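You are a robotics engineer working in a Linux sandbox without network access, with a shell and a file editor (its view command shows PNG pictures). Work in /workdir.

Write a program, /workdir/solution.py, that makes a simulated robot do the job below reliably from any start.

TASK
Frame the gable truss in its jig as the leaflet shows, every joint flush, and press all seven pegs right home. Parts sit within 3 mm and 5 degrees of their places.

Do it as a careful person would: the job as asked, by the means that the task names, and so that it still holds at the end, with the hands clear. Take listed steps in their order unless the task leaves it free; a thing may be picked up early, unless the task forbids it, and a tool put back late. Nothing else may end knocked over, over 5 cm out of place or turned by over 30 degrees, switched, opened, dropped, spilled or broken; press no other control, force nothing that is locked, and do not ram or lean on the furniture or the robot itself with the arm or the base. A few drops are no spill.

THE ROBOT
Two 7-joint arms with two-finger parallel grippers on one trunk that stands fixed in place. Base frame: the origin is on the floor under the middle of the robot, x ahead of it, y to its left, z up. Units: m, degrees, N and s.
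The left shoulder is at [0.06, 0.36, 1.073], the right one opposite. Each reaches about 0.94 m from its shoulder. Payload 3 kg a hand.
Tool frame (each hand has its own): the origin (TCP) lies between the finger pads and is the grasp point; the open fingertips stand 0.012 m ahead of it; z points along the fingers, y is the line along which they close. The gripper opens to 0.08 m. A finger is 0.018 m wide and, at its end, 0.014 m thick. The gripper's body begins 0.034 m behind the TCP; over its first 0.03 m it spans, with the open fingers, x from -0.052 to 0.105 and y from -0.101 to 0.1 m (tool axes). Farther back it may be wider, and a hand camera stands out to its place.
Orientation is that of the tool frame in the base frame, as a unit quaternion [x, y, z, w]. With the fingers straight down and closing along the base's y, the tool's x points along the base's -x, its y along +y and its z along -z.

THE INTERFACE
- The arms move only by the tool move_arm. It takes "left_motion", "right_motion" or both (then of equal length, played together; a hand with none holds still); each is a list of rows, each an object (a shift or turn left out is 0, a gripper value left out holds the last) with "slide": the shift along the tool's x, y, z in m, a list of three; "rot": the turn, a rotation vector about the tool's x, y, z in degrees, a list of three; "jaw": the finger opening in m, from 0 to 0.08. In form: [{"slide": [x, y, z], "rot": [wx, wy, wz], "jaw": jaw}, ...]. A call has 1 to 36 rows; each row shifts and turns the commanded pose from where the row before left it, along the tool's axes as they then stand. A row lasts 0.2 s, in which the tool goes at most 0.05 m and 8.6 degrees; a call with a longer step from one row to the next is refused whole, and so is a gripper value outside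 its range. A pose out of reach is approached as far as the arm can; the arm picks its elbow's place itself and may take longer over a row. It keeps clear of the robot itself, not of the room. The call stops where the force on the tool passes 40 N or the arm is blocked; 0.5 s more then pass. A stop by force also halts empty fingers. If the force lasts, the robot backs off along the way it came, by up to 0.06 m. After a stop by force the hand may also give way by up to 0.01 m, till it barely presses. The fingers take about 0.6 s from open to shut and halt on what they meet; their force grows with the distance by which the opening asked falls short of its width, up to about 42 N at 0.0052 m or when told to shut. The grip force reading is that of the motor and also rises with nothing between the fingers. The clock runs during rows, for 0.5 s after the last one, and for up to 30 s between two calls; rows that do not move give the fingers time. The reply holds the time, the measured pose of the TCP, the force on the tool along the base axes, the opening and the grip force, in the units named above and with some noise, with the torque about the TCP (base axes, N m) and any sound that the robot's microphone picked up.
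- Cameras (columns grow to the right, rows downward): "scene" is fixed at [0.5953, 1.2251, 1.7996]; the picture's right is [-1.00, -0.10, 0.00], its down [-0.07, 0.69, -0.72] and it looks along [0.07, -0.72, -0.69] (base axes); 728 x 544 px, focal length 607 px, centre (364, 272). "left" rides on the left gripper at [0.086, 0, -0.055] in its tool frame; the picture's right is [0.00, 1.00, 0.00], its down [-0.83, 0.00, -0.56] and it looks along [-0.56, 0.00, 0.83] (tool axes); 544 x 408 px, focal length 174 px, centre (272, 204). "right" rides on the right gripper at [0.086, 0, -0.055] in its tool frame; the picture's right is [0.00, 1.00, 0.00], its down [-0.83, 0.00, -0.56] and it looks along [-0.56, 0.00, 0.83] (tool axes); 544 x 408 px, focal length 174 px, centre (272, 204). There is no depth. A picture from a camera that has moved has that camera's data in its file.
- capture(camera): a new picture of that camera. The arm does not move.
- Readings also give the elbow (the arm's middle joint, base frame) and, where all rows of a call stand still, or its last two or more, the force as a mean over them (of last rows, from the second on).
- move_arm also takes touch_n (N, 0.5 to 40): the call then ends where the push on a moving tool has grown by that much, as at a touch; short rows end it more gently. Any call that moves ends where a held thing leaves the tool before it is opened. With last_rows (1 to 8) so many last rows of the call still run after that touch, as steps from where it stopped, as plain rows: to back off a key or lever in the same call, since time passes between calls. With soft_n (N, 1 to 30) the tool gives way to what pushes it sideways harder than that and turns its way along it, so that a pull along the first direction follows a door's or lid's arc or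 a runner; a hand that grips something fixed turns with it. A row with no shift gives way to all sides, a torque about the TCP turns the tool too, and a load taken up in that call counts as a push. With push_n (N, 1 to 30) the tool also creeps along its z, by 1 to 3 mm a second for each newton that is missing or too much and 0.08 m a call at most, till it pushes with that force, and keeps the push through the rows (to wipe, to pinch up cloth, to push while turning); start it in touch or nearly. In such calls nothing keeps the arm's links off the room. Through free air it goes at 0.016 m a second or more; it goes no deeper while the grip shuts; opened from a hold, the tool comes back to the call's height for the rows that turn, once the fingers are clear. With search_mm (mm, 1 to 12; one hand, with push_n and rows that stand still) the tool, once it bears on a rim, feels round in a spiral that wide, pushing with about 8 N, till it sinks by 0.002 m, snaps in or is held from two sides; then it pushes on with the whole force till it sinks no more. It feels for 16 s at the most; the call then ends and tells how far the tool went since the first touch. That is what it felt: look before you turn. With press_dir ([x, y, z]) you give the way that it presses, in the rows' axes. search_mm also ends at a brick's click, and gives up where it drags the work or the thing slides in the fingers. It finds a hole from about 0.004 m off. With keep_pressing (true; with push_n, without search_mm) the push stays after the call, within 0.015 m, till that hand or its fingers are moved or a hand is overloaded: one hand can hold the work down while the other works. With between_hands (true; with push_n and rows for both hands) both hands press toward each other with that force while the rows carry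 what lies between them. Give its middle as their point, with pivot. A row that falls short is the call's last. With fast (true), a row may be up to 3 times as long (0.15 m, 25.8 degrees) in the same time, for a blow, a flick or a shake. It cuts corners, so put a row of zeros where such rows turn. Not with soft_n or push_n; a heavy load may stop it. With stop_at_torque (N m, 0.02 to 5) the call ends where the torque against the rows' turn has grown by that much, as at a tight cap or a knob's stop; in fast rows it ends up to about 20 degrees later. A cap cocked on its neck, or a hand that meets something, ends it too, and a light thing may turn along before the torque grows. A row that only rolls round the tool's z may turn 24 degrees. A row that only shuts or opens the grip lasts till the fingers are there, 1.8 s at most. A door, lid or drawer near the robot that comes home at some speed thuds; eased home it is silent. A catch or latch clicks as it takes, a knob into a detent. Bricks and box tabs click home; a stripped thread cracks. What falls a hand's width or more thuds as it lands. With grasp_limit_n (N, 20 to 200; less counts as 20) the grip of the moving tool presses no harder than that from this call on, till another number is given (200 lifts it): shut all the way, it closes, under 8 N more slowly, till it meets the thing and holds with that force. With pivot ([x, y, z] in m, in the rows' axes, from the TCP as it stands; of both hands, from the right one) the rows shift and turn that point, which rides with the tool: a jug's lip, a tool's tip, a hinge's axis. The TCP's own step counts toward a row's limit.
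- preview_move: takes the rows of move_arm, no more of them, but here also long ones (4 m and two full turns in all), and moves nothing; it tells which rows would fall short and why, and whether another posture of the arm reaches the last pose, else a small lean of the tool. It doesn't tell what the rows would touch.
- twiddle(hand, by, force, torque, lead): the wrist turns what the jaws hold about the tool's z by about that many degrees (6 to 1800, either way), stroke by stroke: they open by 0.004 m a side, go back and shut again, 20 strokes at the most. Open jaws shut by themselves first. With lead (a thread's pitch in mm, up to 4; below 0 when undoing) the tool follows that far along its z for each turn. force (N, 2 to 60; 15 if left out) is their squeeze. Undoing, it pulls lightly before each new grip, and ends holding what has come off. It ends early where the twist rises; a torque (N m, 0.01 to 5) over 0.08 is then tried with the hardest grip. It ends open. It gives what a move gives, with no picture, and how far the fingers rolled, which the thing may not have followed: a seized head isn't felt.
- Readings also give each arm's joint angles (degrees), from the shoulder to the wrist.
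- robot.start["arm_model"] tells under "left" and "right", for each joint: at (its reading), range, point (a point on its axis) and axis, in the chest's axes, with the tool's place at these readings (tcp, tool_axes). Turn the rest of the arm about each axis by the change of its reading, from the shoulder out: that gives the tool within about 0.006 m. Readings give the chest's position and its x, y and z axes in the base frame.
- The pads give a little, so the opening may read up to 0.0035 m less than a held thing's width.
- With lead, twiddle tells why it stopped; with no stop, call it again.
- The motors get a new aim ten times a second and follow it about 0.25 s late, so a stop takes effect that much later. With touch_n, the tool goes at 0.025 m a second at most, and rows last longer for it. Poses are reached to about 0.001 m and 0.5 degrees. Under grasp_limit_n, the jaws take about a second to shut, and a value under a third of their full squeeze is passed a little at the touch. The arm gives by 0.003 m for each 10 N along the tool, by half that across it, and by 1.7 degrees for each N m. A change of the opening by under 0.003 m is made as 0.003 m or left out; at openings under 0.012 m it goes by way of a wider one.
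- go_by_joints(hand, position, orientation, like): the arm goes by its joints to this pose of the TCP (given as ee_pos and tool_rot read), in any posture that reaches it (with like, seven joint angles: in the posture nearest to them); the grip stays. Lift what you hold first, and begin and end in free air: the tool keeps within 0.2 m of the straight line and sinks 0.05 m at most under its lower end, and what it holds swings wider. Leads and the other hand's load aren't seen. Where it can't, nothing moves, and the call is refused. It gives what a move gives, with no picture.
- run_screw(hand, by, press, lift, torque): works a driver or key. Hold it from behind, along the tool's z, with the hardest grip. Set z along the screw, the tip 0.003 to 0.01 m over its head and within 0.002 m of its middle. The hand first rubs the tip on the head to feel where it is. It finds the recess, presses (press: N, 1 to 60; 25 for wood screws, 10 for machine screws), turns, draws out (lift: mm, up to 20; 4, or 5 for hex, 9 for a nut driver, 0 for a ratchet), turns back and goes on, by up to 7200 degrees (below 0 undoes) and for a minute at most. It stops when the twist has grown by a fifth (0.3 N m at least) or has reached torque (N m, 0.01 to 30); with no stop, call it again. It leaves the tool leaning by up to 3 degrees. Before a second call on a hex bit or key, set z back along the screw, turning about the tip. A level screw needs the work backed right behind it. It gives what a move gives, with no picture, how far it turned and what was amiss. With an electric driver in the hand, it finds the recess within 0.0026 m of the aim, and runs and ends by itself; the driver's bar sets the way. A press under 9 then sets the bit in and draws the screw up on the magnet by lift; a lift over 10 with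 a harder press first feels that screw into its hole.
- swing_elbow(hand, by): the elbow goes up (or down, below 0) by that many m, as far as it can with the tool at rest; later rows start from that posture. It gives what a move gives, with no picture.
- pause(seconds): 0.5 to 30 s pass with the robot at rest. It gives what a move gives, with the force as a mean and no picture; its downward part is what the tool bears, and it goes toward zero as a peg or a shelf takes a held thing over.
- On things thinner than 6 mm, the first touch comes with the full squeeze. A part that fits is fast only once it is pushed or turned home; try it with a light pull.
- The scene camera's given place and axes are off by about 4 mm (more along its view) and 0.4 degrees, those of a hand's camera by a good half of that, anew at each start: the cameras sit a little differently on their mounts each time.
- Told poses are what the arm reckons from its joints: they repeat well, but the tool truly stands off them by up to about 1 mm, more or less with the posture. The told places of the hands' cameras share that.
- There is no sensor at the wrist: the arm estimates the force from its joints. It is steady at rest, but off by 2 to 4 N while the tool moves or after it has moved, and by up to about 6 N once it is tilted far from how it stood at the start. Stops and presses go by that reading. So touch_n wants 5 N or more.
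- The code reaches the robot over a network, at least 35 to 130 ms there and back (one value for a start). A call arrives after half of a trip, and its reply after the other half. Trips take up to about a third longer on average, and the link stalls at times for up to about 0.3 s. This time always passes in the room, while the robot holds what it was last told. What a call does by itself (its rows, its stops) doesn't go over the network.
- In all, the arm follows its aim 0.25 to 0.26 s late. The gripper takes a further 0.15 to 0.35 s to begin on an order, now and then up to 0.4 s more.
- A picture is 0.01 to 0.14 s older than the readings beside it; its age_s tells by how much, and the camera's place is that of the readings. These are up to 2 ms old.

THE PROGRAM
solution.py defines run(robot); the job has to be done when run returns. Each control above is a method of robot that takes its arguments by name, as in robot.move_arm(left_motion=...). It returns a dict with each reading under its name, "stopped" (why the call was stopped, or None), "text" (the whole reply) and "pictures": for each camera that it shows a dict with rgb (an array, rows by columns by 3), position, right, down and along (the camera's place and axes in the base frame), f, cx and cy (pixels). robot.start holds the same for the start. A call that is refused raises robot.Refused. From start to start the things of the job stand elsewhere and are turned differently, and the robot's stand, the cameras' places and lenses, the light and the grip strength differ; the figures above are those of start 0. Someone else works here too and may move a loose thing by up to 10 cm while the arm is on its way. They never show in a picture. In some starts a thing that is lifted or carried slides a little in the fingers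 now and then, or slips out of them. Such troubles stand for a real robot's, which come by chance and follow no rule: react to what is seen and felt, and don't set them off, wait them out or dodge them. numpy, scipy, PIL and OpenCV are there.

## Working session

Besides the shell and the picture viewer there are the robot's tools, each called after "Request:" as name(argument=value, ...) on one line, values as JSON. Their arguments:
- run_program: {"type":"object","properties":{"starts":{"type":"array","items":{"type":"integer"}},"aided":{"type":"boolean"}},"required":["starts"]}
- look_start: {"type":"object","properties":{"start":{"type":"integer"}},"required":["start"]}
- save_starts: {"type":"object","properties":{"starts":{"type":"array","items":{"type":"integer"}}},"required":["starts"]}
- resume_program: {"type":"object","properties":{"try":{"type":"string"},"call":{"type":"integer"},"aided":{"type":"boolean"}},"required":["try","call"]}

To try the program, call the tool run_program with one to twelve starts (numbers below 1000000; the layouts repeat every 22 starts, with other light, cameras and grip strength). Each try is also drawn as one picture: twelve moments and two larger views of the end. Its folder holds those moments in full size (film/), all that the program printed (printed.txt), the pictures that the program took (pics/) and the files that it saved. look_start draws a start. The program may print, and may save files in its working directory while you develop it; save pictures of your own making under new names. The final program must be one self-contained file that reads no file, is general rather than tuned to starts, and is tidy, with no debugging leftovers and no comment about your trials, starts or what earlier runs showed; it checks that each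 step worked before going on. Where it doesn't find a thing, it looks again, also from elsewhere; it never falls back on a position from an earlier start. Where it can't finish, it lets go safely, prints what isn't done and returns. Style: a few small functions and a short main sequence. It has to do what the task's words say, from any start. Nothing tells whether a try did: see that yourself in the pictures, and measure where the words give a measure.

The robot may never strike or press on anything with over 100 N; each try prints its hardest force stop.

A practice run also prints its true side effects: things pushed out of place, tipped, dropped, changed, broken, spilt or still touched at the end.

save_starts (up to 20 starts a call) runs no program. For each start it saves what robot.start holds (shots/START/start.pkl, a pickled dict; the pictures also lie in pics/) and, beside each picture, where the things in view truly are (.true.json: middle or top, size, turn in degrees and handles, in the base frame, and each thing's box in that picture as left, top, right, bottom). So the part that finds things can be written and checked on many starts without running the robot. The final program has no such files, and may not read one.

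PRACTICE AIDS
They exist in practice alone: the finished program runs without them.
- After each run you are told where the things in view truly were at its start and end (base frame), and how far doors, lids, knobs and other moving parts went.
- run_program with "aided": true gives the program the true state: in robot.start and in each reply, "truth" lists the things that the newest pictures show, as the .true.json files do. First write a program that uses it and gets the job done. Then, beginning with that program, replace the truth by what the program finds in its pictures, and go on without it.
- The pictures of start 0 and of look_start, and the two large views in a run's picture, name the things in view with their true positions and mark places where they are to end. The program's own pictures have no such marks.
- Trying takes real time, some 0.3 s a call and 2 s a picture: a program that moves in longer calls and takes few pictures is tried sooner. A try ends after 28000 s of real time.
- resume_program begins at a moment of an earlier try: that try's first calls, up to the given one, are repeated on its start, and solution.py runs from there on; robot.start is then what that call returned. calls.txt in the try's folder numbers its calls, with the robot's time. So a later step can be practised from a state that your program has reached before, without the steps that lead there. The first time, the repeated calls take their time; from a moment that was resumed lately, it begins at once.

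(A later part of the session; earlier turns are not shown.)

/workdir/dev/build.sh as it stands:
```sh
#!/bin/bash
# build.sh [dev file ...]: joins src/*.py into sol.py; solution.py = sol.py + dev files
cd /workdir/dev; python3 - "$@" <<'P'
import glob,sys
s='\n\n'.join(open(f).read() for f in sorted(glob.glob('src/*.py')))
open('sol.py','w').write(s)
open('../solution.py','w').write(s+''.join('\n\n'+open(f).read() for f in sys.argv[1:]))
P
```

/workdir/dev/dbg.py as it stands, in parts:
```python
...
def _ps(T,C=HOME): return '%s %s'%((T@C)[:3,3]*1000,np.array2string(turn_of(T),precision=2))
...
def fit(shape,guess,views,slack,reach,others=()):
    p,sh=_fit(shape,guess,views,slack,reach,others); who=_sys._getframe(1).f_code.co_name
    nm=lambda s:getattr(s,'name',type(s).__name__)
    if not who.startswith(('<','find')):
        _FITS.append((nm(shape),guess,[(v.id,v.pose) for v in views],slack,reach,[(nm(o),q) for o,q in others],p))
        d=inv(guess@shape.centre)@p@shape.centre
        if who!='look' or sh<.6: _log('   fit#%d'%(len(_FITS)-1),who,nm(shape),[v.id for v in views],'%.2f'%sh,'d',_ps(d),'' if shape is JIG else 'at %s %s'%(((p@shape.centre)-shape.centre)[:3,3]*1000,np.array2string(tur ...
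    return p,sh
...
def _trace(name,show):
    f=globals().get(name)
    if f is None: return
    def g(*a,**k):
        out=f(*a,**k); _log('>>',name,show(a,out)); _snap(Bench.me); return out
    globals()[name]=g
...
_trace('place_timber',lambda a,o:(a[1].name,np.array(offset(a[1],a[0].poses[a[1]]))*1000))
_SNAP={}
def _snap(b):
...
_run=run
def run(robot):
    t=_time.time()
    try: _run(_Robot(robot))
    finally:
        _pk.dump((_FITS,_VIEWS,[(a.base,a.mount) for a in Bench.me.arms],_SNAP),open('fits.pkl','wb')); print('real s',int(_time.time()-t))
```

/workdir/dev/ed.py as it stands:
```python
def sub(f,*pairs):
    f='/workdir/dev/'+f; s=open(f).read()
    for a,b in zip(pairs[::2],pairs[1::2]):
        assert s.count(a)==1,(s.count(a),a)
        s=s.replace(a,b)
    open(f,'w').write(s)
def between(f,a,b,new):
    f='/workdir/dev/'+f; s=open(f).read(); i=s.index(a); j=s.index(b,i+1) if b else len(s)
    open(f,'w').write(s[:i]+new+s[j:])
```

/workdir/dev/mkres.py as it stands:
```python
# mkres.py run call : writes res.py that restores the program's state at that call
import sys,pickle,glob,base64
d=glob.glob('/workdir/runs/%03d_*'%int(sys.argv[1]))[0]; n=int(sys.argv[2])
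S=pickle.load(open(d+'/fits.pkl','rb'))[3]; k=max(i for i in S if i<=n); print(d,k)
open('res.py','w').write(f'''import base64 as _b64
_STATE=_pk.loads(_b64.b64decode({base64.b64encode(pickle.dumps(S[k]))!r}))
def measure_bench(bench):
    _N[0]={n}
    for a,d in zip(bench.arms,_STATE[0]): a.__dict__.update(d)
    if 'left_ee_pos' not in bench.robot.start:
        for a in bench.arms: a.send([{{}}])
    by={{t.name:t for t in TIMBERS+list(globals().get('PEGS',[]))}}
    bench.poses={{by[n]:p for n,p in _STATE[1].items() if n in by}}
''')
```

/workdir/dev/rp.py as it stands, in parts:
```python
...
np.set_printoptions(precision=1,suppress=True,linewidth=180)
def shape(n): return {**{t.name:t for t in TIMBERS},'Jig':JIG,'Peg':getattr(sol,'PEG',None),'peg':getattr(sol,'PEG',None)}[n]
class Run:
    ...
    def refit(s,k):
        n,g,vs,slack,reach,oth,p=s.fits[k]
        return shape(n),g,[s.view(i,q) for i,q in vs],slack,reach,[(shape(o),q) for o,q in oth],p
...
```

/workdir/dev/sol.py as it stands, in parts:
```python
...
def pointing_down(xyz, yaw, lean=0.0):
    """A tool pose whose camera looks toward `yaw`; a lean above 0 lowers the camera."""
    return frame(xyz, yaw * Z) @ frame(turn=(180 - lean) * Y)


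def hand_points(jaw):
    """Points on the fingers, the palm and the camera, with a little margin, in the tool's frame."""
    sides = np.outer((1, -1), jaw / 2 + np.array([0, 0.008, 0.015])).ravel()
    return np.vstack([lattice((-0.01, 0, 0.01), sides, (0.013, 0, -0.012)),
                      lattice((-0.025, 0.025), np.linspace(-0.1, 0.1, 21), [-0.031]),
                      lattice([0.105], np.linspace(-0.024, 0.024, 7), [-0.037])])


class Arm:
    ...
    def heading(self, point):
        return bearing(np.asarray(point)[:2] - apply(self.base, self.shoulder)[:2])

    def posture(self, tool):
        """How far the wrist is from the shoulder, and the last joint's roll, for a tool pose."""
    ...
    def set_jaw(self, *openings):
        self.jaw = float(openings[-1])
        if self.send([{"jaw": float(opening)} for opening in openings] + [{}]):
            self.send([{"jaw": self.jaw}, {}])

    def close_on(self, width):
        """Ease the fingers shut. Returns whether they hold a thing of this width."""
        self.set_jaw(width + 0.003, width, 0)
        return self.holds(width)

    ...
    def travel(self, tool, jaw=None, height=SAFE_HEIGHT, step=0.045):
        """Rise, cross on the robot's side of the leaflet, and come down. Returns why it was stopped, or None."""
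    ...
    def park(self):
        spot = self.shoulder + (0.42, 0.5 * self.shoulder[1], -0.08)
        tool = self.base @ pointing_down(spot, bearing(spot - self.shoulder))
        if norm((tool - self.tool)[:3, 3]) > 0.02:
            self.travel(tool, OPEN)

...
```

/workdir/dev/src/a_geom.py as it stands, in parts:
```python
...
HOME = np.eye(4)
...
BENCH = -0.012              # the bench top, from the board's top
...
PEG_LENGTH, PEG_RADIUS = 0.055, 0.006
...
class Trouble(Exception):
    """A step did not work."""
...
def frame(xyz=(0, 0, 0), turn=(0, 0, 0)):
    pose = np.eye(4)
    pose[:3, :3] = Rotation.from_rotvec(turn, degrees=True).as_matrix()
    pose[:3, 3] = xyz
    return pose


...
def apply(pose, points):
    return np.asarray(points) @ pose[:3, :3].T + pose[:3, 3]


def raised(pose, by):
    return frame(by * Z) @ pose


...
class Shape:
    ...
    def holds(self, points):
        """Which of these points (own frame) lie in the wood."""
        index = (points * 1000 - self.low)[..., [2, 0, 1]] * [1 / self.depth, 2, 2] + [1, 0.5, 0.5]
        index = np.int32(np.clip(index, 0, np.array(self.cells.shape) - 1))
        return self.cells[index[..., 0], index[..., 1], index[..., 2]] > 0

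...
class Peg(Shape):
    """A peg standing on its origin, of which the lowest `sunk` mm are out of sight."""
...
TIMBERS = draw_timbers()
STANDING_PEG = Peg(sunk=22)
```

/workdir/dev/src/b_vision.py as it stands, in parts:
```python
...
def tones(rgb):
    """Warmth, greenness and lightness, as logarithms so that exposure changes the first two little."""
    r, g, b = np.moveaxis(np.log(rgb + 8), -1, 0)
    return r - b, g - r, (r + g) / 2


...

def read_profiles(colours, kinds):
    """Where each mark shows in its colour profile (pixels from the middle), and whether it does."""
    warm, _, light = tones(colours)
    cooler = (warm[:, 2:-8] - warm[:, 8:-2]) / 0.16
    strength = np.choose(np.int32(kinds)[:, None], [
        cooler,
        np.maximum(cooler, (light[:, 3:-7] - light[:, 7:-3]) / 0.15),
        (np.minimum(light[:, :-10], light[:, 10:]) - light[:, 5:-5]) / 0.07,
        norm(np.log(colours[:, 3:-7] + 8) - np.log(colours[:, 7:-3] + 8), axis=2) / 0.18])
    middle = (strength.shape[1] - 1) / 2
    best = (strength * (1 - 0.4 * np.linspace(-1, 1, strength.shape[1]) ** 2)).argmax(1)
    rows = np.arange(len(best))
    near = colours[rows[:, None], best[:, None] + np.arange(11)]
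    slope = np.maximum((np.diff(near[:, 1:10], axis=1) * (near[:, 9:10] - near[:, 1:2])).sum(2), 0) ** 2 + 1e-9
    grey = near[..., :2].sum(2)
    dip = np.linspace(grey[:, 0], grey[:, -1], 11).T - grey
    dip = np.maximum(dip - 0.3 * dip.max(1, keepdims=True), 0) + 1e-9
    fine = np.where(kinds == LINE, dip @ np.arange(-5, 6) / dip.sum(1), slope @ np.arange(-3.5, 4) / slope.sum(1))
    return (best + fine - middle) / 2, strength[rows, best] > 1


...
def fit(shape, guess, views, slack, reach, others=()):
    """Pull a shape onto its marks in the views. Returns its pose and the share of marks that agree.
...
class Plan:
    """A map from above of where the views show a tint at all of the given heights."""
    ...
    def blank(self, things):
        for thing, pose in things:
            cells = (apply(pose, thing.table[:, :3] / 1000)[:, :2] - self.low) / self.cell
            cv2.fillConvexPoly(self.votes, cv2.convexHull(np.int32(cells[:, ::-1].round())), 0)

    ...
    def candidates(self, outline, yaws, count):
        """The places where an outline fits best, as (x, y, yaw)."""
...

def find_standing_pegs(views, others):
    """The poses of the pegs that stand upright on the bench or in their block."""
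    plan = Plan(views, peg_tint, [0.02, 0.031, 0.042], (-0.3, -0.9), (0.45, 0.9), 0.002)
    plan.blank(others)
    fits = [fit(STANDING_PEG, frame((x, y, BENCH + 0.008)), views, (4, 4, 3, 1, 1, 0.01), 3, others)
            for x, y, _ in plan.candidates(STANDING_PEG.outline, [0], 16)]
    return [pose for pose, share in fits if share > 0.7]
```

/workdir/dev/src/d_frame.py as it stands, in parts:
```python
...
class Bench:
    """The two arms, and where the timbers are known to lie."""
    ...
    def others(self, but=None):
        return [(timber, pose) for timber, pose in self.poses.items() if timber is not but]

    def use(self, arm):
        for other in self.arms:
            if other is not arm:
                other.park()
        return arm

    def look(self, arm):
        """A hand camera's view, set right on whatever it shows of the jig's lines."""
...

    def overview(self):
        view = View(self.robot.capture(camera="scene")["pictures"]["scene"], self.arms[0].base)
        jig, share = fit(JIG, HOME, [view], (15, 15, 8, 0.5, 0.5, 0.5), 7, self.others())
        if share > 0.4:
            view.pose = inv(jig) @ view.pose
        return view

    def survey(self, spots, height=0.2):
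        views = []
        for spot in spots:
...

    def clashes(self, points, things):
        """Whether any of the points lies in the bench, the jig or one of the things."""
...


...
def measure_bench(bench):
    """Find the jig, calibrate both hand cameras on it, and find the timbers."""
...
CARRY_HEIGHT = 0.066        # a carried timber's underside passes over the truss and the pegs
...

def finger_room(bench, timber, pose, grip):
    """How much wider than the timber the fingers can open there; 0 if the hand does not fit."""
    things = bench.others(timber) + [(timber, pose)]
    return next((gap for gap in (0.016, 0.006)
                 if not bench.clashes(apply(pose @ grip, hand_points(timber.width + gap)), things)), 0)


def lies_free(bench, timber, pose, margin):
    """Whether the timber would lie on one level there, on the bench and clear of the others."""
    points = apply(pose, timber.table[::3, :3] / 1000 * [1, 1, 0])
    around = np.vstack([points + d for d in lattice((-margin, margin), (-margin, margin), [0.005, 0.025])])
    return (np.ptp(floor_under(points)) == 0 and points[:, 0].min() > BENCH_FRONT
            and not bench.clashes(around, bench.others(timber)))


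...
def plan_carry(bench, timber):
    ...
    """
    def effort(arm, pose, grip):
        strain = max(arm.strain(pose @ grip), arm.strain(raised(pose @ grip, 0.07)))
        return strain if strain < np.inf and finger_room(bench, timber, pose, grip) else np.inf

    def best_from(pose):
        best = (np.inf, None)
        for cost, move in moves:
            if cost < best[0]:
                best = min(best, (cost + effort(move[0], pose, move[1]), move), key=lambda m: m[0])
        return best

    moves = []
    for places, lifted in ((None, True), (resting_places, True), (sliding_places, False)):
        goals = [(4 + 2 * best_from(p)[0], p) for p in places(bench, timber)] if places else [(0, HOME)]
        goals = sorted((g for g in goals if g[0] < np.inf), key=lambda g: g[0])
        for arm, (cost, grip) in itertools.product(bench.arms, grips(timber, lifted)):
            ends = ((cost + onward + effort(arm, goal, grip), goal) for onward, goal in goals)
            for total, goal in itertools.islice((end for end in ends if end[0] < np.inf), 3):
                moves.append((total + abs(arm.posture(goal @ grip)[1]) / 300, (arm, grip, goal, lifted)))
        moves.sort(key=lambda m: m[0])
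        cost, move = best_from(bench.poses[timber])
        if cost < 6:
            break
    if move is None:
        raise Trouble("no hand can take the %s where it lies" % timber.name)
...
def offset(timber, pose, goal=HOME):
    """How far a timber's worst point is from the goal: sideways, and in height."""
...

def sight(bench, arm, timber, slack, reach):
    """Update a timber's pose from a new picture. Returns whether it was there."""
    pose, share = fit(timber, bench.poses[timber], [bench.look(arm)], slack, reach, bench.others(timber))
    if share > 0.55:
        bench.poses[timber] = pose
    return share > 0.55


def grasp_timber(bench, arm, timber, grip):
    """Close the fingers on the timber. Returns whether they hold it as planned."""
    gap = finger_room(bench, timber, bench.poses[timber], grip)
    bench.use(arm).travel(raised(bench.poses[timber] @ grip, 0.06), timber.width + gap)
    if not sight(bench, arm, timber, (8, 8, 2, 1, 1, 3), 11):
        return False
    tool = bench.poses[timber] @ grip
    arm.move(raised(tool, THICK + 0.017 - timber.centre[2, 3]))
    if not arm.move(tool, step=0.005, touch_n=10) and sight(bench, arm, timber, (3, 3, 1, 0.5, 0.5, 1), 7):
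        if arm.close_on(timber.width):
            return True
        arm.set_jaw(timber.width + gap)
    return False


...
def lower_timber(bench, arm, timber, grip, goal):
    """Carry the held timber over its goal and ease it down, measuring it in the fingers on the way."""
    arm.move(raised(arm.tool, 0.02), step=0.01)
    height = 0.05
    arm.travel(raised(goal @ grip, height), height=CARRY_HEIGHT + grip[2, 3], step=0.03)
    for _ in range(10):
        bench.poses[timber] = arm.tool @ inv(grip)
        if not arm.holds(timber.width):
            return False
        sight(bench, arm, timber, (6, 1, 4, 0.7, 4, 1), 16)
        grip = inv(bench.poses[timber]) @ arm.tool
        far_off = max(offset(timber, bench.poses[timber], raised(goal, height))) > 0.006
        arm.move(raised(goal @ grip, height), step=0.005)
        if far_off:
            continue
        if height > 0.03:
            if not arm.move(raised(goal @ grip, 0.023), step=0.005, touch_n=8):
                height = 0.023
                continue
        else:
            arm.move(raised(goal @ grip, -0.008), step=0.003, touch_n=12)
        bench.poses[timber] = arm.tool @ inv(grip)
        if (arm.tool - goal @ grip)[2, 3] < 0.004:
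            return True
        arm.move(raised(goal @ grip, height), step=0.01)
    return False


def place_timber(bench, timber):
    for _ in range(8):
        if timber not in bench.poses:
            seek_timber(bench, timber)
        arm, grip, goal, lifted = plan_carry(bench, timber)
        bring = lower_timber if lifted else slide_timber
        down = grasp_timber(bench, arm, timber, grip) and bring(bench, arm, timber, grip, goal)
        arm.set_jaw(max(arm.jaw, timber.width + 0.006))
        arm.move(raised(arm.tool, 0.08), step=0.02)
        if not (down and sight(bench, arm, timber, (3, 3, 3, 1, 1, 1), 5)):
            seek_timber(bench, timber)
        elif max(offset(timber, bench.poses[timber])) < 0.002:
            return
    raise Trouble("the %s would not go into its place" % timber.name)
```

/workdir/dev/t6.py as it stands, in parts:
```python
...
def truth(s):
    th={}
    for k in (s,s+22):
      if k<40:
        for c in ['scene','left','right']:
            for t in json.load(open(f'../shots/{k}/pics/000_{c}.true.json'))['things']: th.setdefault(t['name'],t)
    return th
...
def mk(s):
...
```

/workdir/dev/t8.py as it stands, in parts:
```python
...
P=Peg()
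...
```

View /tmp/o.png

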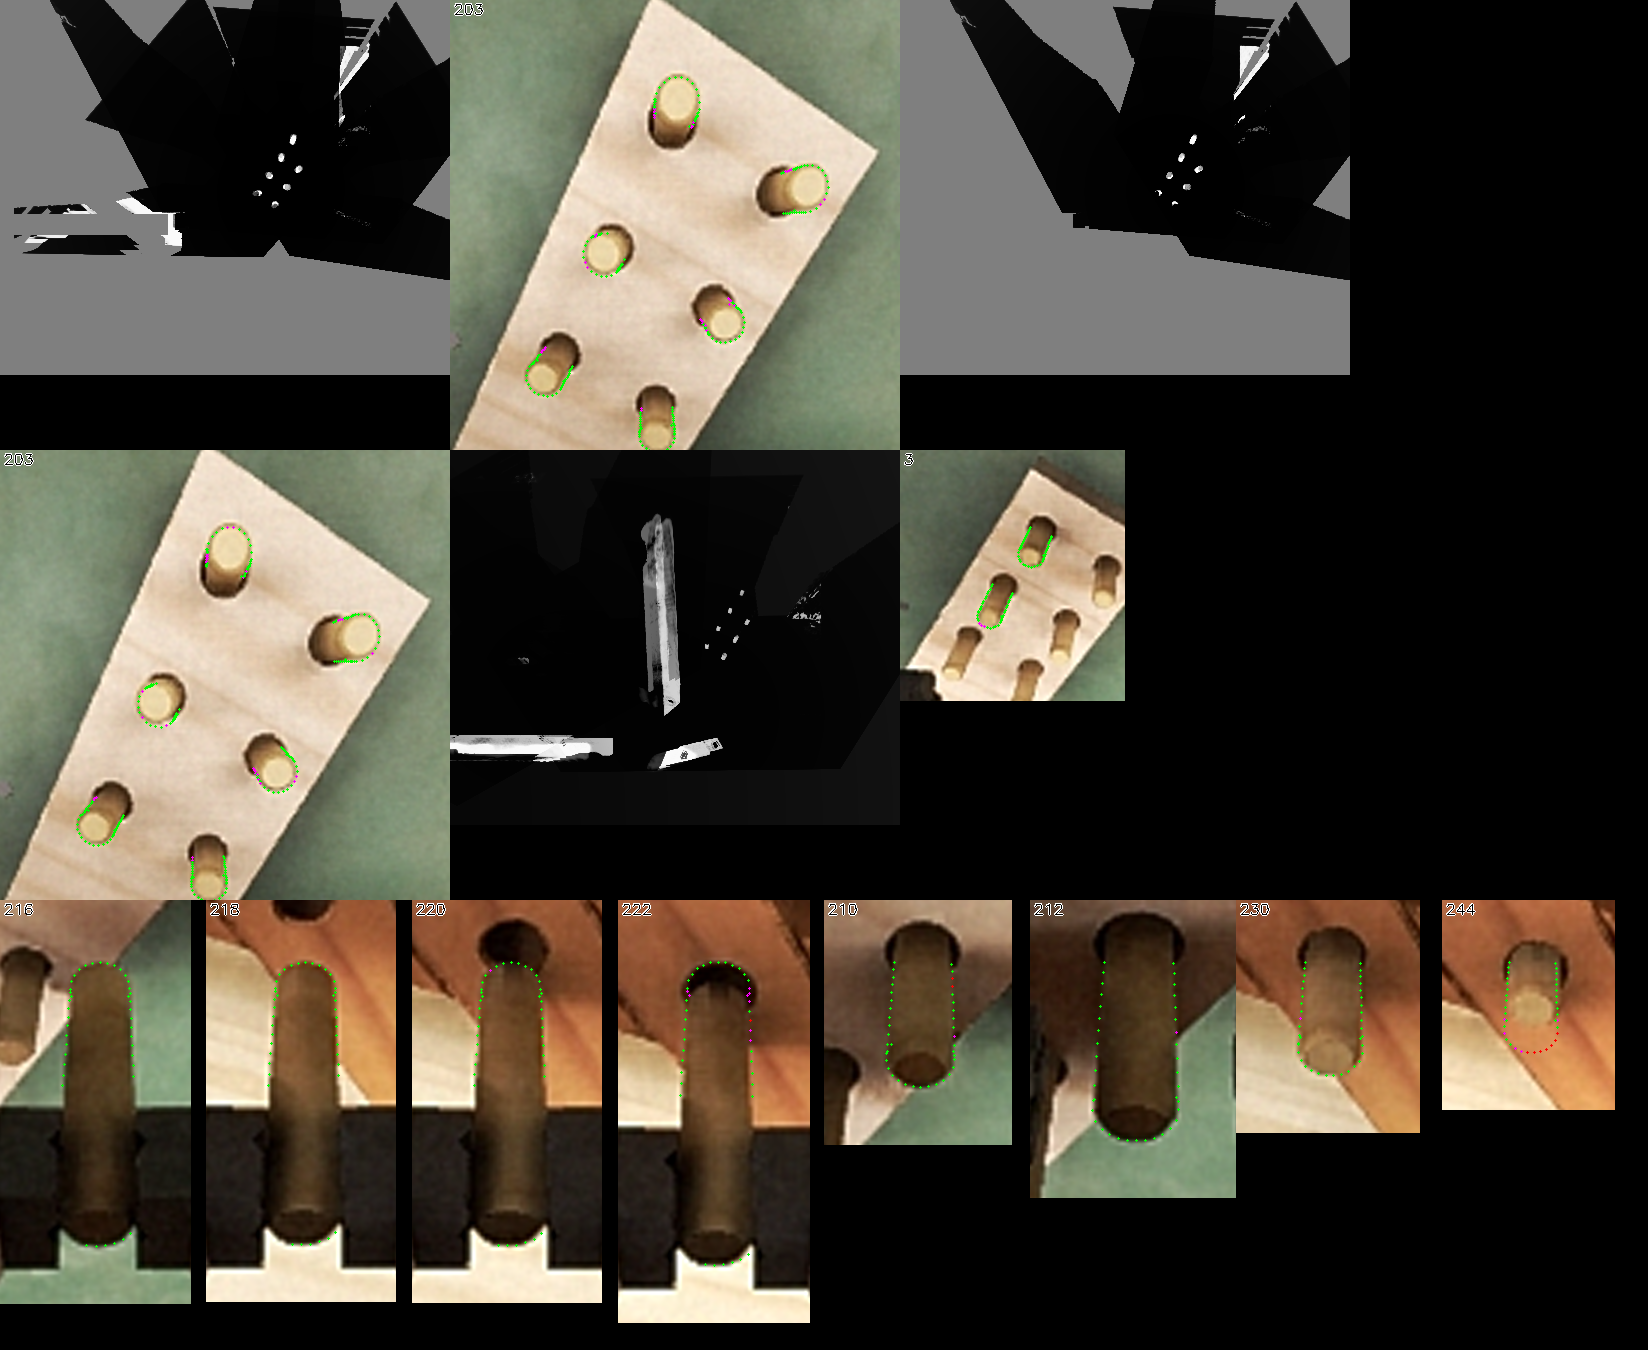

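```bash
cd /workdir/dev; python3 - <<'E'
from ed import *
between('src/b_vision.py',"def read_profiles(","    middle = (strength",'''def read_profiles(colours, kinds):
    """Where each mark shows in its colour profile (pixels from the middle), and whether it does."""
    warm, _, light = tones(colours)
    cooler = (warm[:, 2:-8] - warm[:, 8:-2]) / 0.16
    contrast = norm(np.log(colours[:, 3:-7] + 8) - np.log(colours[:, 7:-3] + 8), axis=2) / 0.18
    strength = np.choose(np.int32(kinds)[:, None], [
        cooler,
        np.maximum(cooler, (light[:, 3:-7] - light[:, 7:-3]) / 0.15),
        (np.minimum(light[:, :-10], light[:, 10:]) - light[:, 5:-5]) / 0.07,
        contrast ** 0.2 * (warm[:, :-10] > 0.35)])
''')
between('src/b_vision.py',"def find_standing_pegs(",None,'''def find_standing_pegs(views, others):
    """The poses of the pegs that stand upright under the cameras, the clearest first."""
    eyes = np.array([view.pose[:2, 3] for view in views])
    plan = Plan(views, peg_tint, [0.02, 0.031, 0.042], eyes.min(0) - 0.17, eyes.max(0) + 0.17, 0.002)
    plan.blank(others)
    fits = [fit(STANDING_PEG, frame((x, y, BENCH + 0.008)), views, (4, 4, 1, 1, 1, 0.01), 3, others)
            for x, y, _ in plan.candidates(STANDING_PEG.outline, [0], 14)]
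    return [pose for pose, share in fits if share > 0.65]
''')
sub('src/d_frame.py',
'''    def overview(self):''','''    def refit(self, thing, view, slack, reach, shape=None):
        """Update a thing's pose from a view. Returns whether it was there."""
        pose, share = fit(shape or thing, self.poses[thing], [view], slack, reach, self.others(thing))
        if share > 0.55:
            self.poses[thing] = pose
        return share > 0.55

    def overview(self):''',
'''    def effort(arm, pose, grip):
        strain = max(arm.strain(pose @ grip), arm.strain(raised(pose @ grip, 0.07)))
        return strain if strain < np.inf and finger_room(bench, timber, pose, grip) else np.inf

''','',
"effort(move[0], pose, move[1])","effort(bench, move[0], timber, pose, move[1])",
"effort(arm, goal, grip)","effort(bench, arm, timber, goal, grip)",
"if not sight(bench, arm, timber, (8,","if not bench.refit(timber, bench.look(arm), (8,",
"and sight(bench, arm, timber, (3, 3, 1,","and bench.refit(timber, bench.look(arm), (3, 3, 1,",
"        sight(bench, arm, timber, (6,","        bench.refit(timber, bench.look(arm), (6,",
"sight(bench, arm, timber, (3, 3, 3, 1, 1, 1), 5)","bench.refit(timber, bench.look(arm), (3, 3, 3, 1, 1, 1), 5)",
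"elif max(offset(timber, bench.poses[timber])) < 0.002:","elif np.less(offset(timber, bench.poses[timber]), (0.0028, 0.004)).all():")
between('src/d_frame.py',"def sight(","def grasp_timber(","")
between('src/d_frame.py',"def finger_room(","def lies_free(",'''def finger_room(bench, thing, pose, grip):
    """How much wider than the thing the fingers can open there; 0 if the hand does not fit."""
    things = bench.others(thing) + [(thing, pose)]
    return next((gap for gap in (0.016, 0.006)
                 if not bench.clashes(apply(pose @ grip, hand_points(thing.width + gap)), things)), 0)


def effort(bench, arm, thing, pose, grip):
    """The arm's strain in and above this grip; infinite if the hand does not fit."""
    strain = max(arm.strain(pose @ grip), arm.strain(raised(pose @ grip, 0.07)))
    return strain if strain < np.inf and finger_room(bench, thing, pose, grip) else np.inf


''')
open('src/e_pegs.py','w').write('''# ---------------------------------------------------------------- pegging

PEG_REST = 0.017            # a peg let go in its hole stands this high until it is pressed
HOLES = sorted(((timber, hole * [1, 1, 0] + PEG_REST * Z) for timber in TIMBERS for hole in timber.peg_holes),
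               key=lambda hole: -hole[1][1])
RELAY = HOLES[-1]           # both hands reach the last hole, so pegs change hands in it


def seek_pegs(bench, pegs):
    """Look for the loose pegs near where they were last seen, then along the whole bench."""
    last = [bench.poses.pop(peg)[:2, 3] for peg in pegs if peg in bench.poses]
    spots = [np.median(last, axis=0)] if last else []
    for spot in spots + [np.array([x, y]) for y in (-0.56, -0.4, -0.72, 0.5) for x in (0.05, -0.1, 0.2)]:
        views = bench.survey([spot + (0.04, 0.06), spot + (0.04, -0.06)], height=0.13)
        found = find_standing_pegs(views, bench.others())[:len(pegs)]
        if found:
            shoulder = apply(bench.arms[1].base, bench.arms[1].shoulder)
            bench.poses.update(zip(pegs, sorted(found, key=lambda pose: norm(pose[:3, 3] - shoulder))))
            return
    raise Trouble("no loose peg is in sight")


def stance(bench, arm, peg, foot, grip):
    """The easiest way round to hold an upright peg there, as (cost, the peg's pose)."""
    best = (np.inf, None)
    for roll in sorted(range(-180, 180, 15), key=abs):
        if abs(roll) / 150 < best[0]:
            pose = frame(foot, (arm.heading(foot) + roll) * Z)
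            best = min(best, (abs(roll) / 150 + effort(bench, arm, peg, pose, grip), pose), key=lambda s: s[0])
    return best


def plan_peg(bench, peg, hole):
    """The next carry toward the hole: (arm, grip, the peg's pose before and after it, the hole where it ends)."""
    moves = []
    for target, arm, lean in itertools.product((hole, RELAY), bench.arms, range(-30, 25, 6)):
        grip = peg.centre @ pointing_down((0, 0, 0), 0, lean)
        put, goal = stance(bench, arm, peg, target[1], grip)
        if put < np.inf and norm((goal - bench.poses[peg])[:2, 3]) > 0.01:
            take, start = stance(bench, arm, peg, bench.poses[peg][:3, 3], grip)
            moves.append((take + put + abs(lean) / 10 + 5 * (target is not hole), (arm, grip, start, goal, target)))
    cost, move = min(moves, key=lambda m: m[0], default=(np.inf, None))
    if cost == np.inf:
        raise Trouble("no hand can bring a peg to its hole")
    return move


def grasp_peg(bench, arm, peg, grip):
    """Close the fingers on the peg. Returns whether they hold it."""
    gap = finger_room(bench, peg, bench.poses[peg], grip)
    bench.use(arm).travel(raised(bench.poses[peg] @ grip, 0.028), peg.width + gap)
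    return (bench.refit(peg, bench.look(arm), (3, 3, 0.5, 1, 1, 0.01), 7, STANDING_PEG)
            and not arm.move(bench.poses[peg] @ grip, step=0.005, touch_n=8) and arm.close_on(peg.width))


def insert_peg(bench, arm, peg, grip, goal, timber):
    """Carry the held peg to a hole in this timber and feel it in. Returns whether it went in."""
    arm.move(raised(arm.tool, 0.025), step=0.008)
    arm.travel(raised(goal @ grip, 0.05), height=CARRY_HEIGHT + grip[2, 3], step=0.03)
    for aside in (0, 0.002, -0.002, 0, 0.004, -0.004):
        bench.poses[peg] = arm.tool @ inv(grip)
        if not arm.holds(peg.width):
            return False
        view = bench.look(arm)
        bench.refit(timber, view, (2, 2, 1.5, 0.1, 0.1, 0.3), 5)
        bench.refit(peg, view, (3, 1, 3, 0.7, 4, 0.01), 7)
        grip = inv(bench.poses[peg]) @ arm.tool
        tool = bench.poses[timber] @ goal @ frame(aside * X) @ grip
        arm.move(raised(tool, 0.026), step=0.01)
        arm.move(raised(tool, 0.004), step=0.003, touch_n=7)
        bench.poses[peg] = arm.tool @ inv(grip)
        if (arm.tool - tool)[2, 3] < 0.012:
            bench.poses[peg] = goal
            return True
        arm.move(raised(tool, 0.05), step=0.01)
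    return False


def press_peg(bench, arm, peg):
    """Push the peg home with the shut fingertips. Returns whether it snapped in."""
    tool = arm.tool
    tool[:3, 3] = bench.poses[peg][:3, 3] * [1, 1, 0] + PEG_LENGTH * Z - 0.013 * tool[:3, 2]
    arm.set_jaw(0)
    arm.move(raised(tool, PEG_REST + 0.008), step=0.01)
    for force in (24, 30, 36):
        arm.move(raised(tool, -0.03), step=0.003, touch_n=force)
        snapped = "snap" in arm.reading["text"]
        if snapped:
            bench.poses[peg] = frame(bench.poses[peg][:3, 3] * [1, 1, 0])
            break
    arm.move(raised(tool, 0.04), step=0.02)
    return snapped


def drive_peg(bench, pegs, hole):
    """Bring the first of the loose pegs into the hole and press it home."""
    peg = pegs[0]
    for _ in range(8):
        if peg not in bench.poses:
            seek_pegs(bench, pegs)
        arm, grip, bench.poses[peg], goal, target = plan_peg(bench, peg, hole)
        down = grasp_peg(bench, arm, peg, grip) and insert_peg(bench, arm, peg, grip, goal, target[0])
        arm.set_jaw(max(arm.jaw, peg.width + 0.006))
        arm.move(raised(arm.tool, 0.03), step=0.01)
        if not (down and bench.refit(peg, bench.look(arm), (1.5, 1.5, 1, 1, 1, 0.01), 5, STANDING_PEG)):
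            seek_pegs(bench, pegs)
        elif target is hole:
            if press_peg(bench, arm, peg):
                return
            break
    raise Trouble("a peg would not go home")
''')
open('src/z_main.py','w').write('''def run(robot):
    bench, pegs = Bench(robot), [Peg() for _ in HOLES]
    try:
        measure_bench(bench)
        for timber in TIMBERS:
            place_timber(bench, timber)
        for done, hole in enumerate(HOLES):
            drive_peg(bench, pegs[done:], hole)
    except Trouble as trouble:
        print("Not done:", trouble)
    for arm in bench.arms:
        arm.park()
''')
sub('dbg.py',"_SNAP={}","""_trace('plan_peg',lambda a,o:(o[0].side,'lean %d'%round(-np.degrees(np.arcsin(o[1][2,0]))),_ps(o[2]),_ps(o[3])))
_trace('find_standing_pegs',lambda a,o:([v.id for v in a[0]],[p[:3,3]*1000 for p in o]))
_trace('press_peg',lambda a,o:o)
_SNAP={}""")
sub('mkres.py',"if n in by}}\n","""if n in by}}
_pt=place_timber
def place_timber(b,t):
    if t not in b.poses or max(offset(t,b.poses[t]))>.004: _pt(b,t)
""")
sub('rp.py',"'Peg':getattr(sol,'PEG',None),'peg':getattr(sol,'PEG',None)","'peg':Peg(),'stub':STANDING_PEG")
sub('dbg.py',"nm=lambda s:getattr(s,'name',type(s).__name__)","nm=lambda s:'stub' if s is STANDING_PEG else getattr(s,'name',type(s).__name__)")
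E
./build.sh dbg.py; python3 t8.py | tail -8; cat > t9.py <<'E'
from t6 import *
def tpegs(s):
    out=[]
    for k in (s,s+22):
      if k<40:
        for c in ['scene','left','right']:
            for t in json.load(open(f'../shots/{k}/pics/000_{c}.true.json'))['things']:
                if t['name']=='oak peg' and all(norm(np.subtract(t['centre'],o))>.01 for o in out): out.append(t['centre'])
    return out
for s in range(22):
    b,J,th=mk(s); out=[]; t0=time.time(); P=tpegs(s)
    for t in TIMBERS: b.poses[t]=HOME
    P.sort(key=lambda p:norm(p-b.arms[1].shoulder)); pegs=[Peg() for _ in P]
    for p,c in zip(pegs,P): b.poses[p]=inv(J)@frame((*c[:2],.748))
    c=np.mean([b.poses[p][:2,3] for p in pegs],0)*1000 if P else 0
    for p,h in zip(pegs,HOLES):
        try:
          for k in range(3):
            arm,grip,st,goal,tg=plan_peg(b,p,h)
            out.append('%s%+d(%d,%d)%s'%(arm.side[0],round(-np.degrees(np.arcsin(grip[2,0]))),arm.posture(st@grip)[1],arm.posture(goal@grip)[1],'>'*(tg is not h))); b.poses[p]=goal
            if tg is h: break
        except Trouble: out.append('FAIL')
        b.poses[p]=frame(h[1]*[1,1,0])
    print(s,J[:2,3]*1000,c,' '.join(out).replace('+0(0,0)',''),round(time.time()-t0,1))
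E
python3 t9.py
```

```text
216 1.0 [ 0.8 -0.  -1.8] [ 0.  -1.5  0. ]
218 1.0 [ 1.2  0.  -2.2] [ 0.1 -1.4  0. ]
220 0.9523809523809523 [ 1.1  0.  -2.1] [ 0.  -1.5  0. ]
222 0.8809523809523809 [ 1. -0. -2.] [-0.  -1.6  0. ]
210 0.925 [  60.8 -516.    -4.1] [ 0.3 -0.1  0. ]
212 1.0 [  60.8 -516.1   -4.2] [ 0.  -0.1 -0. ]
230 0.925 [  -1.5 -262.2   17. ] [0.4 0.1 0. ]
244 0.8214285714285714 [  -2.1 -261.9   -0. ] [0.1 0.  0. ]
0 [699. 138.] [  43. -545.] r> l+6(0,0) r> l+6(0,0) r> l+24(0,0) r+12(0,0) r> l+24(0,18) r+24(0,0) r 1.0
1 [642. 196.] [ -38. -438.] l+6(0,0) l l+12(0,0) l+6(0,0) l+24(0,-19) l+12(0,0) r 0.7
2 [646. 249.] [ -52. -508.] l+6(0,0) l l+18(0,0) l+6(0,0) l+24(0,-19) l+18(0,0) r 0.7
3 [644. 353.] [ -40. -549.] l l l+6(0,0) l l+12(0,0) l+6(0,0) r 0.7
4 [645. 199.] [  57. -563.] r> l r> l r> l r+12(0,0) r> l+6(0,-31) r+18(0,0) r 0.9
5 [644. 248.] [  79. -516.] r> l l+24(0,0) r> l r+24(0,0) r> l r+24(0,0) r 0.8
6 [696. 150.] [  53. -561.] r> l+6(0,0) r> l+6(0,0) r> l+24(0,0) r+12(0,0) r> l+24(0,18) r+24(0,0) r 1.2
7 [688. 149.] [ -63. -499.] r> l l+24(0,0) r> l+18(0,0) r+12(0,0) r> l+24(0,-18) r+24(0,0) r 1.0
8 [637. 153.] [  10. -510.] r> l r> l r> l r r> l+6(0,-15) r+12(0,0) r 0.9
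9 [645. 301.] [ 107. -561.] r> l r> l r> l r> l r> l+0(0,15) r> l r 1.0
10 [644. 202.] [  90. -530.] r> l r> l r> l r+12(0,0) r> l+6(0,-31) r+18(0,0) r 0.9
11 [641. 250.] [  25. -507.] l+24(0,0) l+12(0,0) r> l l+24(0,0) r> l r+24(0,0) r 0.8
12 [642. 350.] [  93. -535.] l+24(0,0) l+12(0,0) l+24(0,0) r> l r> l+0(0,-45) r> l r 0.8
13 [698. 151.] [ -29. -556.] r> l+6(0,0) r> l+6(0,0) r> l+24(0,0) r+12(0,0) r> l+24(0,-18) r+24(0,0) r 1.1
14 [646. 198.] [ 114. -519.] r> l r> l r> l r+12(0,0) r> l+6(0,-31) r+18(0,0) r 0.9
15 [641. 249.] [ -17. -557.] l+24(0,0) l+12(0,0) r> l r+24(0,0) r> l r+24(0,0) r 0.8
16 [644. 192.] [ -22. -536.] r> l r> l r> l r+6(0,0) r> l+6(0,-31) r+18(0,0) r 0.9
17 [643. 249.] [ -34. -516.] l+6(0,0) l+18(0,0) l+12(0,0) r+24(0,0) l+18(0,-17) r-30(0,180) r 0.7
18 [647. 348.] [   1. -543.] l+6(0,0) l l+12(0,0) l+6(0,0) l+24(0,-19) l+12(0,0) r 0.7
19 [643. 150.] [  98. -562.] r> l r> l r> l+6(0,0) r r> l+6(0,-15) r+12(0,0) r 1.0
20 [643. 296.] [ 104. -546.] r> l r> l r> l r> l r> l+0(0,15) r> l r 0.9
21 [643. 249.] [  20. -539.] l-30(-179,0) l+18(0,0) r> l r+24(0,0) r> l r-30(0,180) r 0.7
```

```bash
cd /workdir/dev; python3 mkres.py 9 200; ./build.sh dbg.py res.py
```

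```text
/workdir/runs/009_start19 200
```

Request:
resume_program(try="009_start19", call=200)

```text
start 19: the program ran to its end; ended at 755 s after 220 calls; force stops 1, the hardest at 80 N; side effects: none; picture: runs/011_start19/film.png
truly, at the start (base frame, m): tie beam middle [0.494, 0.178, 0.759], turned -90.0 degrees; king post middle [0.719, 0.737, 0.759], turned 169.0 degrees; left strut middle [0.479, 0.635, 0.759], turned -93.0 degrees; right strut middle [0.482, -0.334, 0.759], turned -76.0 degrees; left rafter middle [0.748, 0.612, 0.759], turned -6.0 degrees; right rafter middle [0.776, -0.282, 0.759], turned 3.0 degrees; oak peg middle [0.705, -0.366, 0.775], turned -124.0 degrees; oak peg middle [0.741, -0.39, 0.775], turned -124.0 degrees; oak peg middle [0.776, -0.414, 0.775], turned -124.0 degrees; oak peg middle [0.812, -0.438, 0.775], turned -124.0 degrees; oak peg middle [0.681, -0.401, 0.775], turned -124.0 degrees; oak peg middle [0.717, -0.425, 0.775], turned -124.0 degrees; oak peg middle [0.753, -0.449, 0.775], turned -124.0 degrees; peg block middle [0.747, -0.42, 0.754], turned -124.0 degrees
truly, at the end (base frame, m): tie beam middle [0.645, 0.151, 0.771], turned -90.0 degrees; king post middle [0.732, 0.151, 0.771], turned 0.0 degrees; left strut middle [0.729, 0.209, 0.771], turned -127.0 degrees; right strut middle [0.73, 0.093, 0.771], turned -53.0 degrees; left rafter middle [0.717, 0.314, 0.771], turned -53.0 degrees; right rafter middle [0.717, -0.012, 0.771], turned -127.0 degrees; oak peg middle [0.762, 0.253, 0.78], turned -67.0 degrees; oak peg middle [0.763, 0.049, 0.78], turned -93.0 degrees; oak peg middle [0.645, -0.109, 0.78], turned -96.0 degrees; oak peg middle [0.645, 0.411, 0.78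], turned -53.0 degrees; oak peg middle [0.829, 0.166, 0.78], turned -79.0 degrees; oak peg middle [0.829, 0.137, 0.78], turned -90.0 degrees; peg block middle [0.746, -0.415, 0.754], turned -125.0 degrees
real s 434
```

```bash
cd /workdir; cat > dev/lg.sh <<'E'
#!/bin/bash
# lg.sh run [from to]: condensed log
f=$(ls -d /workdir/runs/$(printf %03d $1)_*)/log.txt
if [ -n "$2" ]; then awk -v a=$2 -v b=$3 '/^[0-9]+ /{n=$1} n>=a&&n<=b' $f | grep -v "look Jig" | sed 's/  */ /g; s/(\(left\|right\) hand): //; s/changed by as much as was asked//' | cut -c1-190
else grep -E ">>|limit|left the|blocked|LAG|heard|\] 0\.[0-6]|reach" $f | grep -v "look Jig" | sed 's/  */ /g; s/(\(left\|right\) hand): //; s/changed by as much as was asked//' | cut -c1-190; fi
E
chmod +x dev/lg.sh; dev/lg.sh 11; dev/lg.sh 11 205 245
```

```text
>> find_standing_pegs ([202, 204], [array([ 109.9, -598.8, -5. ]), array([ 133.1, -563.8, -4.9]), array([ 97.5, -540. , -5. ]), array([ 74.2, -575. , -5. ]), array([ 61.7, -516.5, -5.2]), ar
>> plan_peg ('right', 'lean 0', '[ 38.3 -551.5 -4.7] [ 0. 0. -3.6]', '[ 0. -260. 17.] [ 0. 0. 23.4]')
>> plan_peg ('left', 'lean 0', '[ -0.3 -261.9 16.4] [ 0. 0. -39.19]', '[ 0. 260. 17.] [0. 0. 4.66]')
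236 l press_peg [ -0.6 261. 69.6] w0.0 F [-0.8, -1.3, 1.4] {'touch_n': 30} STOP row 10  ['heard: snap']
>> press_peg True
>> plan_peg ('right', 'lean 0', '[ 61.7 -516.5 -5.2] [ 0. 0. -0.36]', '[ 0. -260. 17.] [ 0. 0. 23.4]')
>> plan_peg ('left', 'lean 0', '[ -1.7 -260.4 15.9] [ 0. 0. -39.17]', '[118.1 102.5 17. ] [ 0. 0. -8.93]')
254 l travel [ -1. -259.9 91.2] w27.8 F [0.6, 0.5, -2.4] LAG [ 0.7 0.5 -2.7] [24.1, 55.0, 21.6, 71.8, -21.5, 57.5, 10.2] 
269 l press_peg [117.7 102.3 70. ] w0.0 F [-1.7, 0.9, 1.5] {'touch_n': 24} STOP row 18  ['heard: snap']
>> press_peg True
>> plan_peg ('right', 'lean 0', '[ 74.2 -575. -5. ] [ 0. 0. -5.43]', '[ 0. -260. 17.] [ 0. 0. 23.4]')
>> plan_peg ('left', 'lean 6', '[ -2.1 -259.5 16.1] [ 0. 0. -39.13]', '[184.1 14.5 17. ] [ 0. 0. -14.49]')
 fit#49 refit stub [307] 0.56 d [-0.7 -0. -0.1] [ 0.15 0.03 -0. ] at [183.4 14.6 16.9] [ 0.16 0.01 -14.49]
310 l press_peg [185.8 14.3 70.8] w0.0 F [-1.9, 1.5, 0.3] {'touch_n': 24} STOP row 21  ['heard: snap']
>> press_peg True
>> plan_peg ('right', 'lean 0', '[ 97.5 -540. -5. ] [ 0. 0. -2.32]', '[ 0. 0. 17.] [ 0. 0. 41.29]')
329 r press_peg [-1. 3.2 70.6] w0.0 F [-1.2, -2.6, 2.8] {'touch_n': 24} STOP row 20  ['heard: snap']
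>> press_peg True
>> plan_peg ('right', 'lean 0', '[ 109.9 -598.8 -5. ] [ 0. 0. -7.09]', '[ 0. -260. 17.] [ 0. 0. 23.4]')
 fit#58 refit stub [334] 0.28 d [-1.3 -0.9 -0. ] [-0.22 -0. -0. ] at [ 108.5 -599.5 -5.1] [-0.22 0.01 -7.09]
>> find_standing_pegs ([338, 342], [array([ 168.5, -583.9, -5. ]), array([ 133.2, -559.4, -4.8]), array([ 109.3, -593.4, -4.7])])
>> plan_peg ('right', 'lean 0', '[ 109.3 -593.4 -4.7] [ 0. 0. -6.66]', '[ 0. -260. 17.] [ 0. 0. 23.4]')
>> plan_peg ('left', 'lean 6', '[ -3.4 -261.4 15.3] [ 0. 0. -39.31]', '[184.1 -14.5 17. ] [ 0. 0. -31.5]')
375 l press_peg [183.8 -12.6 70.5] w0.0 F [-4.3, 0.9, 9.2] {'touch_n': 30} STOP row 13  ['heard: snap']
>> press_peg True
>> plan_peg ('right', 'lean 12', '[ 133.2 -559.4 -4.8] [ 0. 0. -3.75]', '[ 118.1 -102.5 17. ] [ 0. 0. 30.3]')
377 l travel [-164.5 390.8 241.5] w80.1 F [-0.6, -1.8, -2.5] LAG [-2.4 -0.8 -0.4] [-28.9, -9.5, 5.6, 142.2, 1.4, 47.1, -1.0] 
 fit#78 refit right rafter [388] 0.60 d [ 2. 0.7 -0.2] [-0.01 -0.01 -0.16] at [ 0.8 1.9 -0.9] [-0.06 0.13 -0.32]
398 r press_peg [ 116.4 -101.4 70.9] w1.3 F [2.0, 0.4, 1.5] {'touch_n': 36} STOP row 12 passed its limit at 80 N ['heard: snap']
>> press_peg True
>> plan_peg ('right', 'lean 0', '[ 168.5 -583.9 -5. ] [ 0. 0. -5.42]', '[ 0. -260. 17.] [ 0. 0. 23.4]')
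400 r travel [ 100. -584.7 92.4] w0.0 F [-0.1, 1.5, 0.3] LAG [ 0. -0.9 -2.6] [17.1, 44.5, -27.4, 93.5, 25.7, 48.3, -15.3] 
401 r travel [ 168.1 -584.1 92.3] w28.1 F [-0.1, -2.4, 0.8] LAG [-0.4 -0.3 -2.7] [11.3, 56.6, -25.4, 70.1, 24.7, 58.7, -11.1] 
418 r press_peg [ 1.7 -259.4 70.3] w0.0 F [0.1, -1.0, 4.1] {'touch_n': 24} STOP row 19  ['heard: snap']
>> press_peg True
205 r travel [ 39. -550.8 95.5] w28.1 F [1.2, 0.6, -1.7] 
206 r travel [ 39. -550.9 74. ] w28.1 F [-0.2, -0.5, -0.7] 
 fit#3 refit stub [207] 1.00 d [ 0.1 0.4 -0. ] [-0.37 -0.03 -0. ] at [ 38.4 -551.1 -4.7] [-0.37 -0.02 -3.6 ]
208 r grasp_peg [ 38.9 -550.8 46.1] w28.1 F [-0.9, -0.7, 0.1] {'touch_n': 8} 
209 r close_on [ 38.9 -550.8 46.1] w12.0 F [-0.8, -0.7, 0.2] 
210 r insert_peg [ 39.6 -550.4 71.4] w12.0 F [-0.5, -0.1, -0.6] 
211 r travel [ 40.8 -549.6 116.4] w12.0 F [-1.2, -0.3, 0.3] 
212 r travel [ 0.8 -260.2 116.3] w12.0 F [-1.6, -0.6, 0.6] 
 fit#5 refit right rafter [213] 0.97 d [-0.5 -0.5 -1.1] [-0.01 -0.01 0.1 ] at [-0.7 -2.1 -1.3] [-0.06 0.17 0.08]
 fit#6 refit peg [213] 1.00 d [-0. -0.1 -0.7] [-0.06 -1.12 0. ] at [ 0.8 -260.3 65.6] [ 0.14 -0.87 23.28]
214 r insert_peg [ 0.5 -262. 92.7] w12.0 F [-1.1, 0.1, 0.0] 
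215 r insert_peg [ 0.7 -262. 71. ] w11.7 F [-1.7, 1.7, -0.1] {'touch_n': 7} 
216 r drive_peg [ 0.8 -261.9 71. ] w17.7 F [-1.4, 1.3, -0.2] 
217 r drive_peg [ 1.8 -261.3 100.4] w17.7 F [-1.0, -1.4, -1.1] 
 fit#8 refit stub [218] 1.00 d [-1.1 -2.2 -0.6] [ 0.64 -0.06 0. ] at [ -0.1 -262.4 16.4] [ 0.65 0.07 23.4 ]
>> plan_peg ('left', 'lean 0', '[ -0.3 -261.9 16.4] [ 0. 0. -39.19]', '[ 0. 260. 17.] [0. 0. 4.66]')
219 r travel [-162.6 -690.4 243.7] w80.1 F [-0.6, 0.2, -0.8] 
220 l travel [ -0.3 -260.9 93.6] w27.6 F [-0.8, -0.7, -2.1] 
 fit#10 refit stub [221] 0.82 d [ 1. -0.2 0.1] [-0.31 -0.02 -0. ] at [ 0.4 -262.7 16.5] [ -0.3 0.08 -39.19]
222 l grasp_peg [ 0.9 -261.1 66.1] w27.6 F [-0.6, -0.9, 0.8] {'touch_n': 8} 
223 l close_on [ 0.8 -261.2 66.1] w11.7 F [-0.6, -1.1, 0.7] 
224 l insert_peg [ 1.1 -260.2 90.8] w11.7 F [-2.2, 0.2, -2.7] 
225 l travel [ 1.2 -259.2 115.5] w11.7 F [-0.5, -1.2, -4.2] 
226 l travel [ 0.8 261. 118.3] w11.7 F [-1.7, -0.9, -3.4] 
 fit#12 refit left rafter [227] 0.99 d [-0.4 0.4 0.2] [ 0. -0.05 0.22] at [ 0.4 -0.1 -0.2] [-0.04 0.18 0.31]
 fit#13 refit peg [227] 0.97 d [ 0.1 -0.3 0.1] [-0.09 0.6 0. ] at [ 0.9 260.7 68.4] [-0.05 0.27 4.62]
228 l insert_peg [ 0.7 260.8 94.2] w11.7 F [-2.3, 1.1, 0.1] 
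229 l insert_peg [ 0.8 260.8 72.2] w11.7 F [-1.4, -0.7, -1.6] {'touch_n': 7} 
230 l drive_peg [ 0.7 260.8 72.2] w17.7 F [-1.4, -0.6, -1.3] 
231 l drive_peg [ 1.8 261.4 103.3] w17.7 F [-0.8, 1.2, -3.5] 
 fit#15 refit stub [232] 1.00 d [-1.8 0.8 -1.2] [-0.19 -0.07 0. ] at [ -1.8 260.6 15.8] [-0.19 -0.08 4.66]
233 l press_peg [ 1.7 261.6 103. ] w0.0 F [-0.8, 1.2, -3.5] 
234 l press_peg [ -1.7 261.3 94.4] w0.0 F [0.2, 0.8, -0.9] 
235 l press_peg [ -0.6 260.8 74. ] w0.0 F [-2.0, -1.8, -1.2] {'touch_n': 24} STOP row 16  
236 l press_peg [ -0.6 261. 69.6] w0.0 F [-0.8, -1.3, 1.4] {'touch_n': 30} STOP row 10  ['heard: snap']
237 l press_peg [ -2.7 260.2 107.5] w0.0 F [-3.0, 1.0, -4.0] 
>> press_peg True
>> plan_peg ('right', 'lean 0', '[ 61.7 -516.5 -5.2] [ 0. 0. -0.36]', '[ 0. -260. 17.] [ 0. 0. 23.4]')
238 l travel [-163.3 391.2 242.6] w80.1 F [-1.1, -2.2, -2.9] 
239 r travel [ 61.7 -514.5 94.9] w80.1 F [-1.2, -0.1, -0.3] 
240 r travel [ 61.6 -514.8 72.9] w28.1 F [0.4, -0.6, -0.2] 
 fit#17 refit stub [241] 0.95 d [0.3 0.2 0. ] [ 0.07 -0.05 0. ] at [ 62.1 -516.3 -5.2] [ 0.07 -0.05 -0.36]
242 r grasp_peg [ 61.4 -514.9 45.4] w28.1 F [-0.8, -0.6, 0.0] {'touch_n': 8} 
243 r close_on [ 61.3 -514.9 45.4] w11.7 F [-1.0, -1.0, 0.2] 
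244 r insert_peg [ 61.3 -513.5 71.1] w11.7 F [-0.7, -0.3, -1.1] 
245 r travel [ 61.1 -511.5 116.4] w11.7 F [-0.3, 0.0, -0.7] 
```

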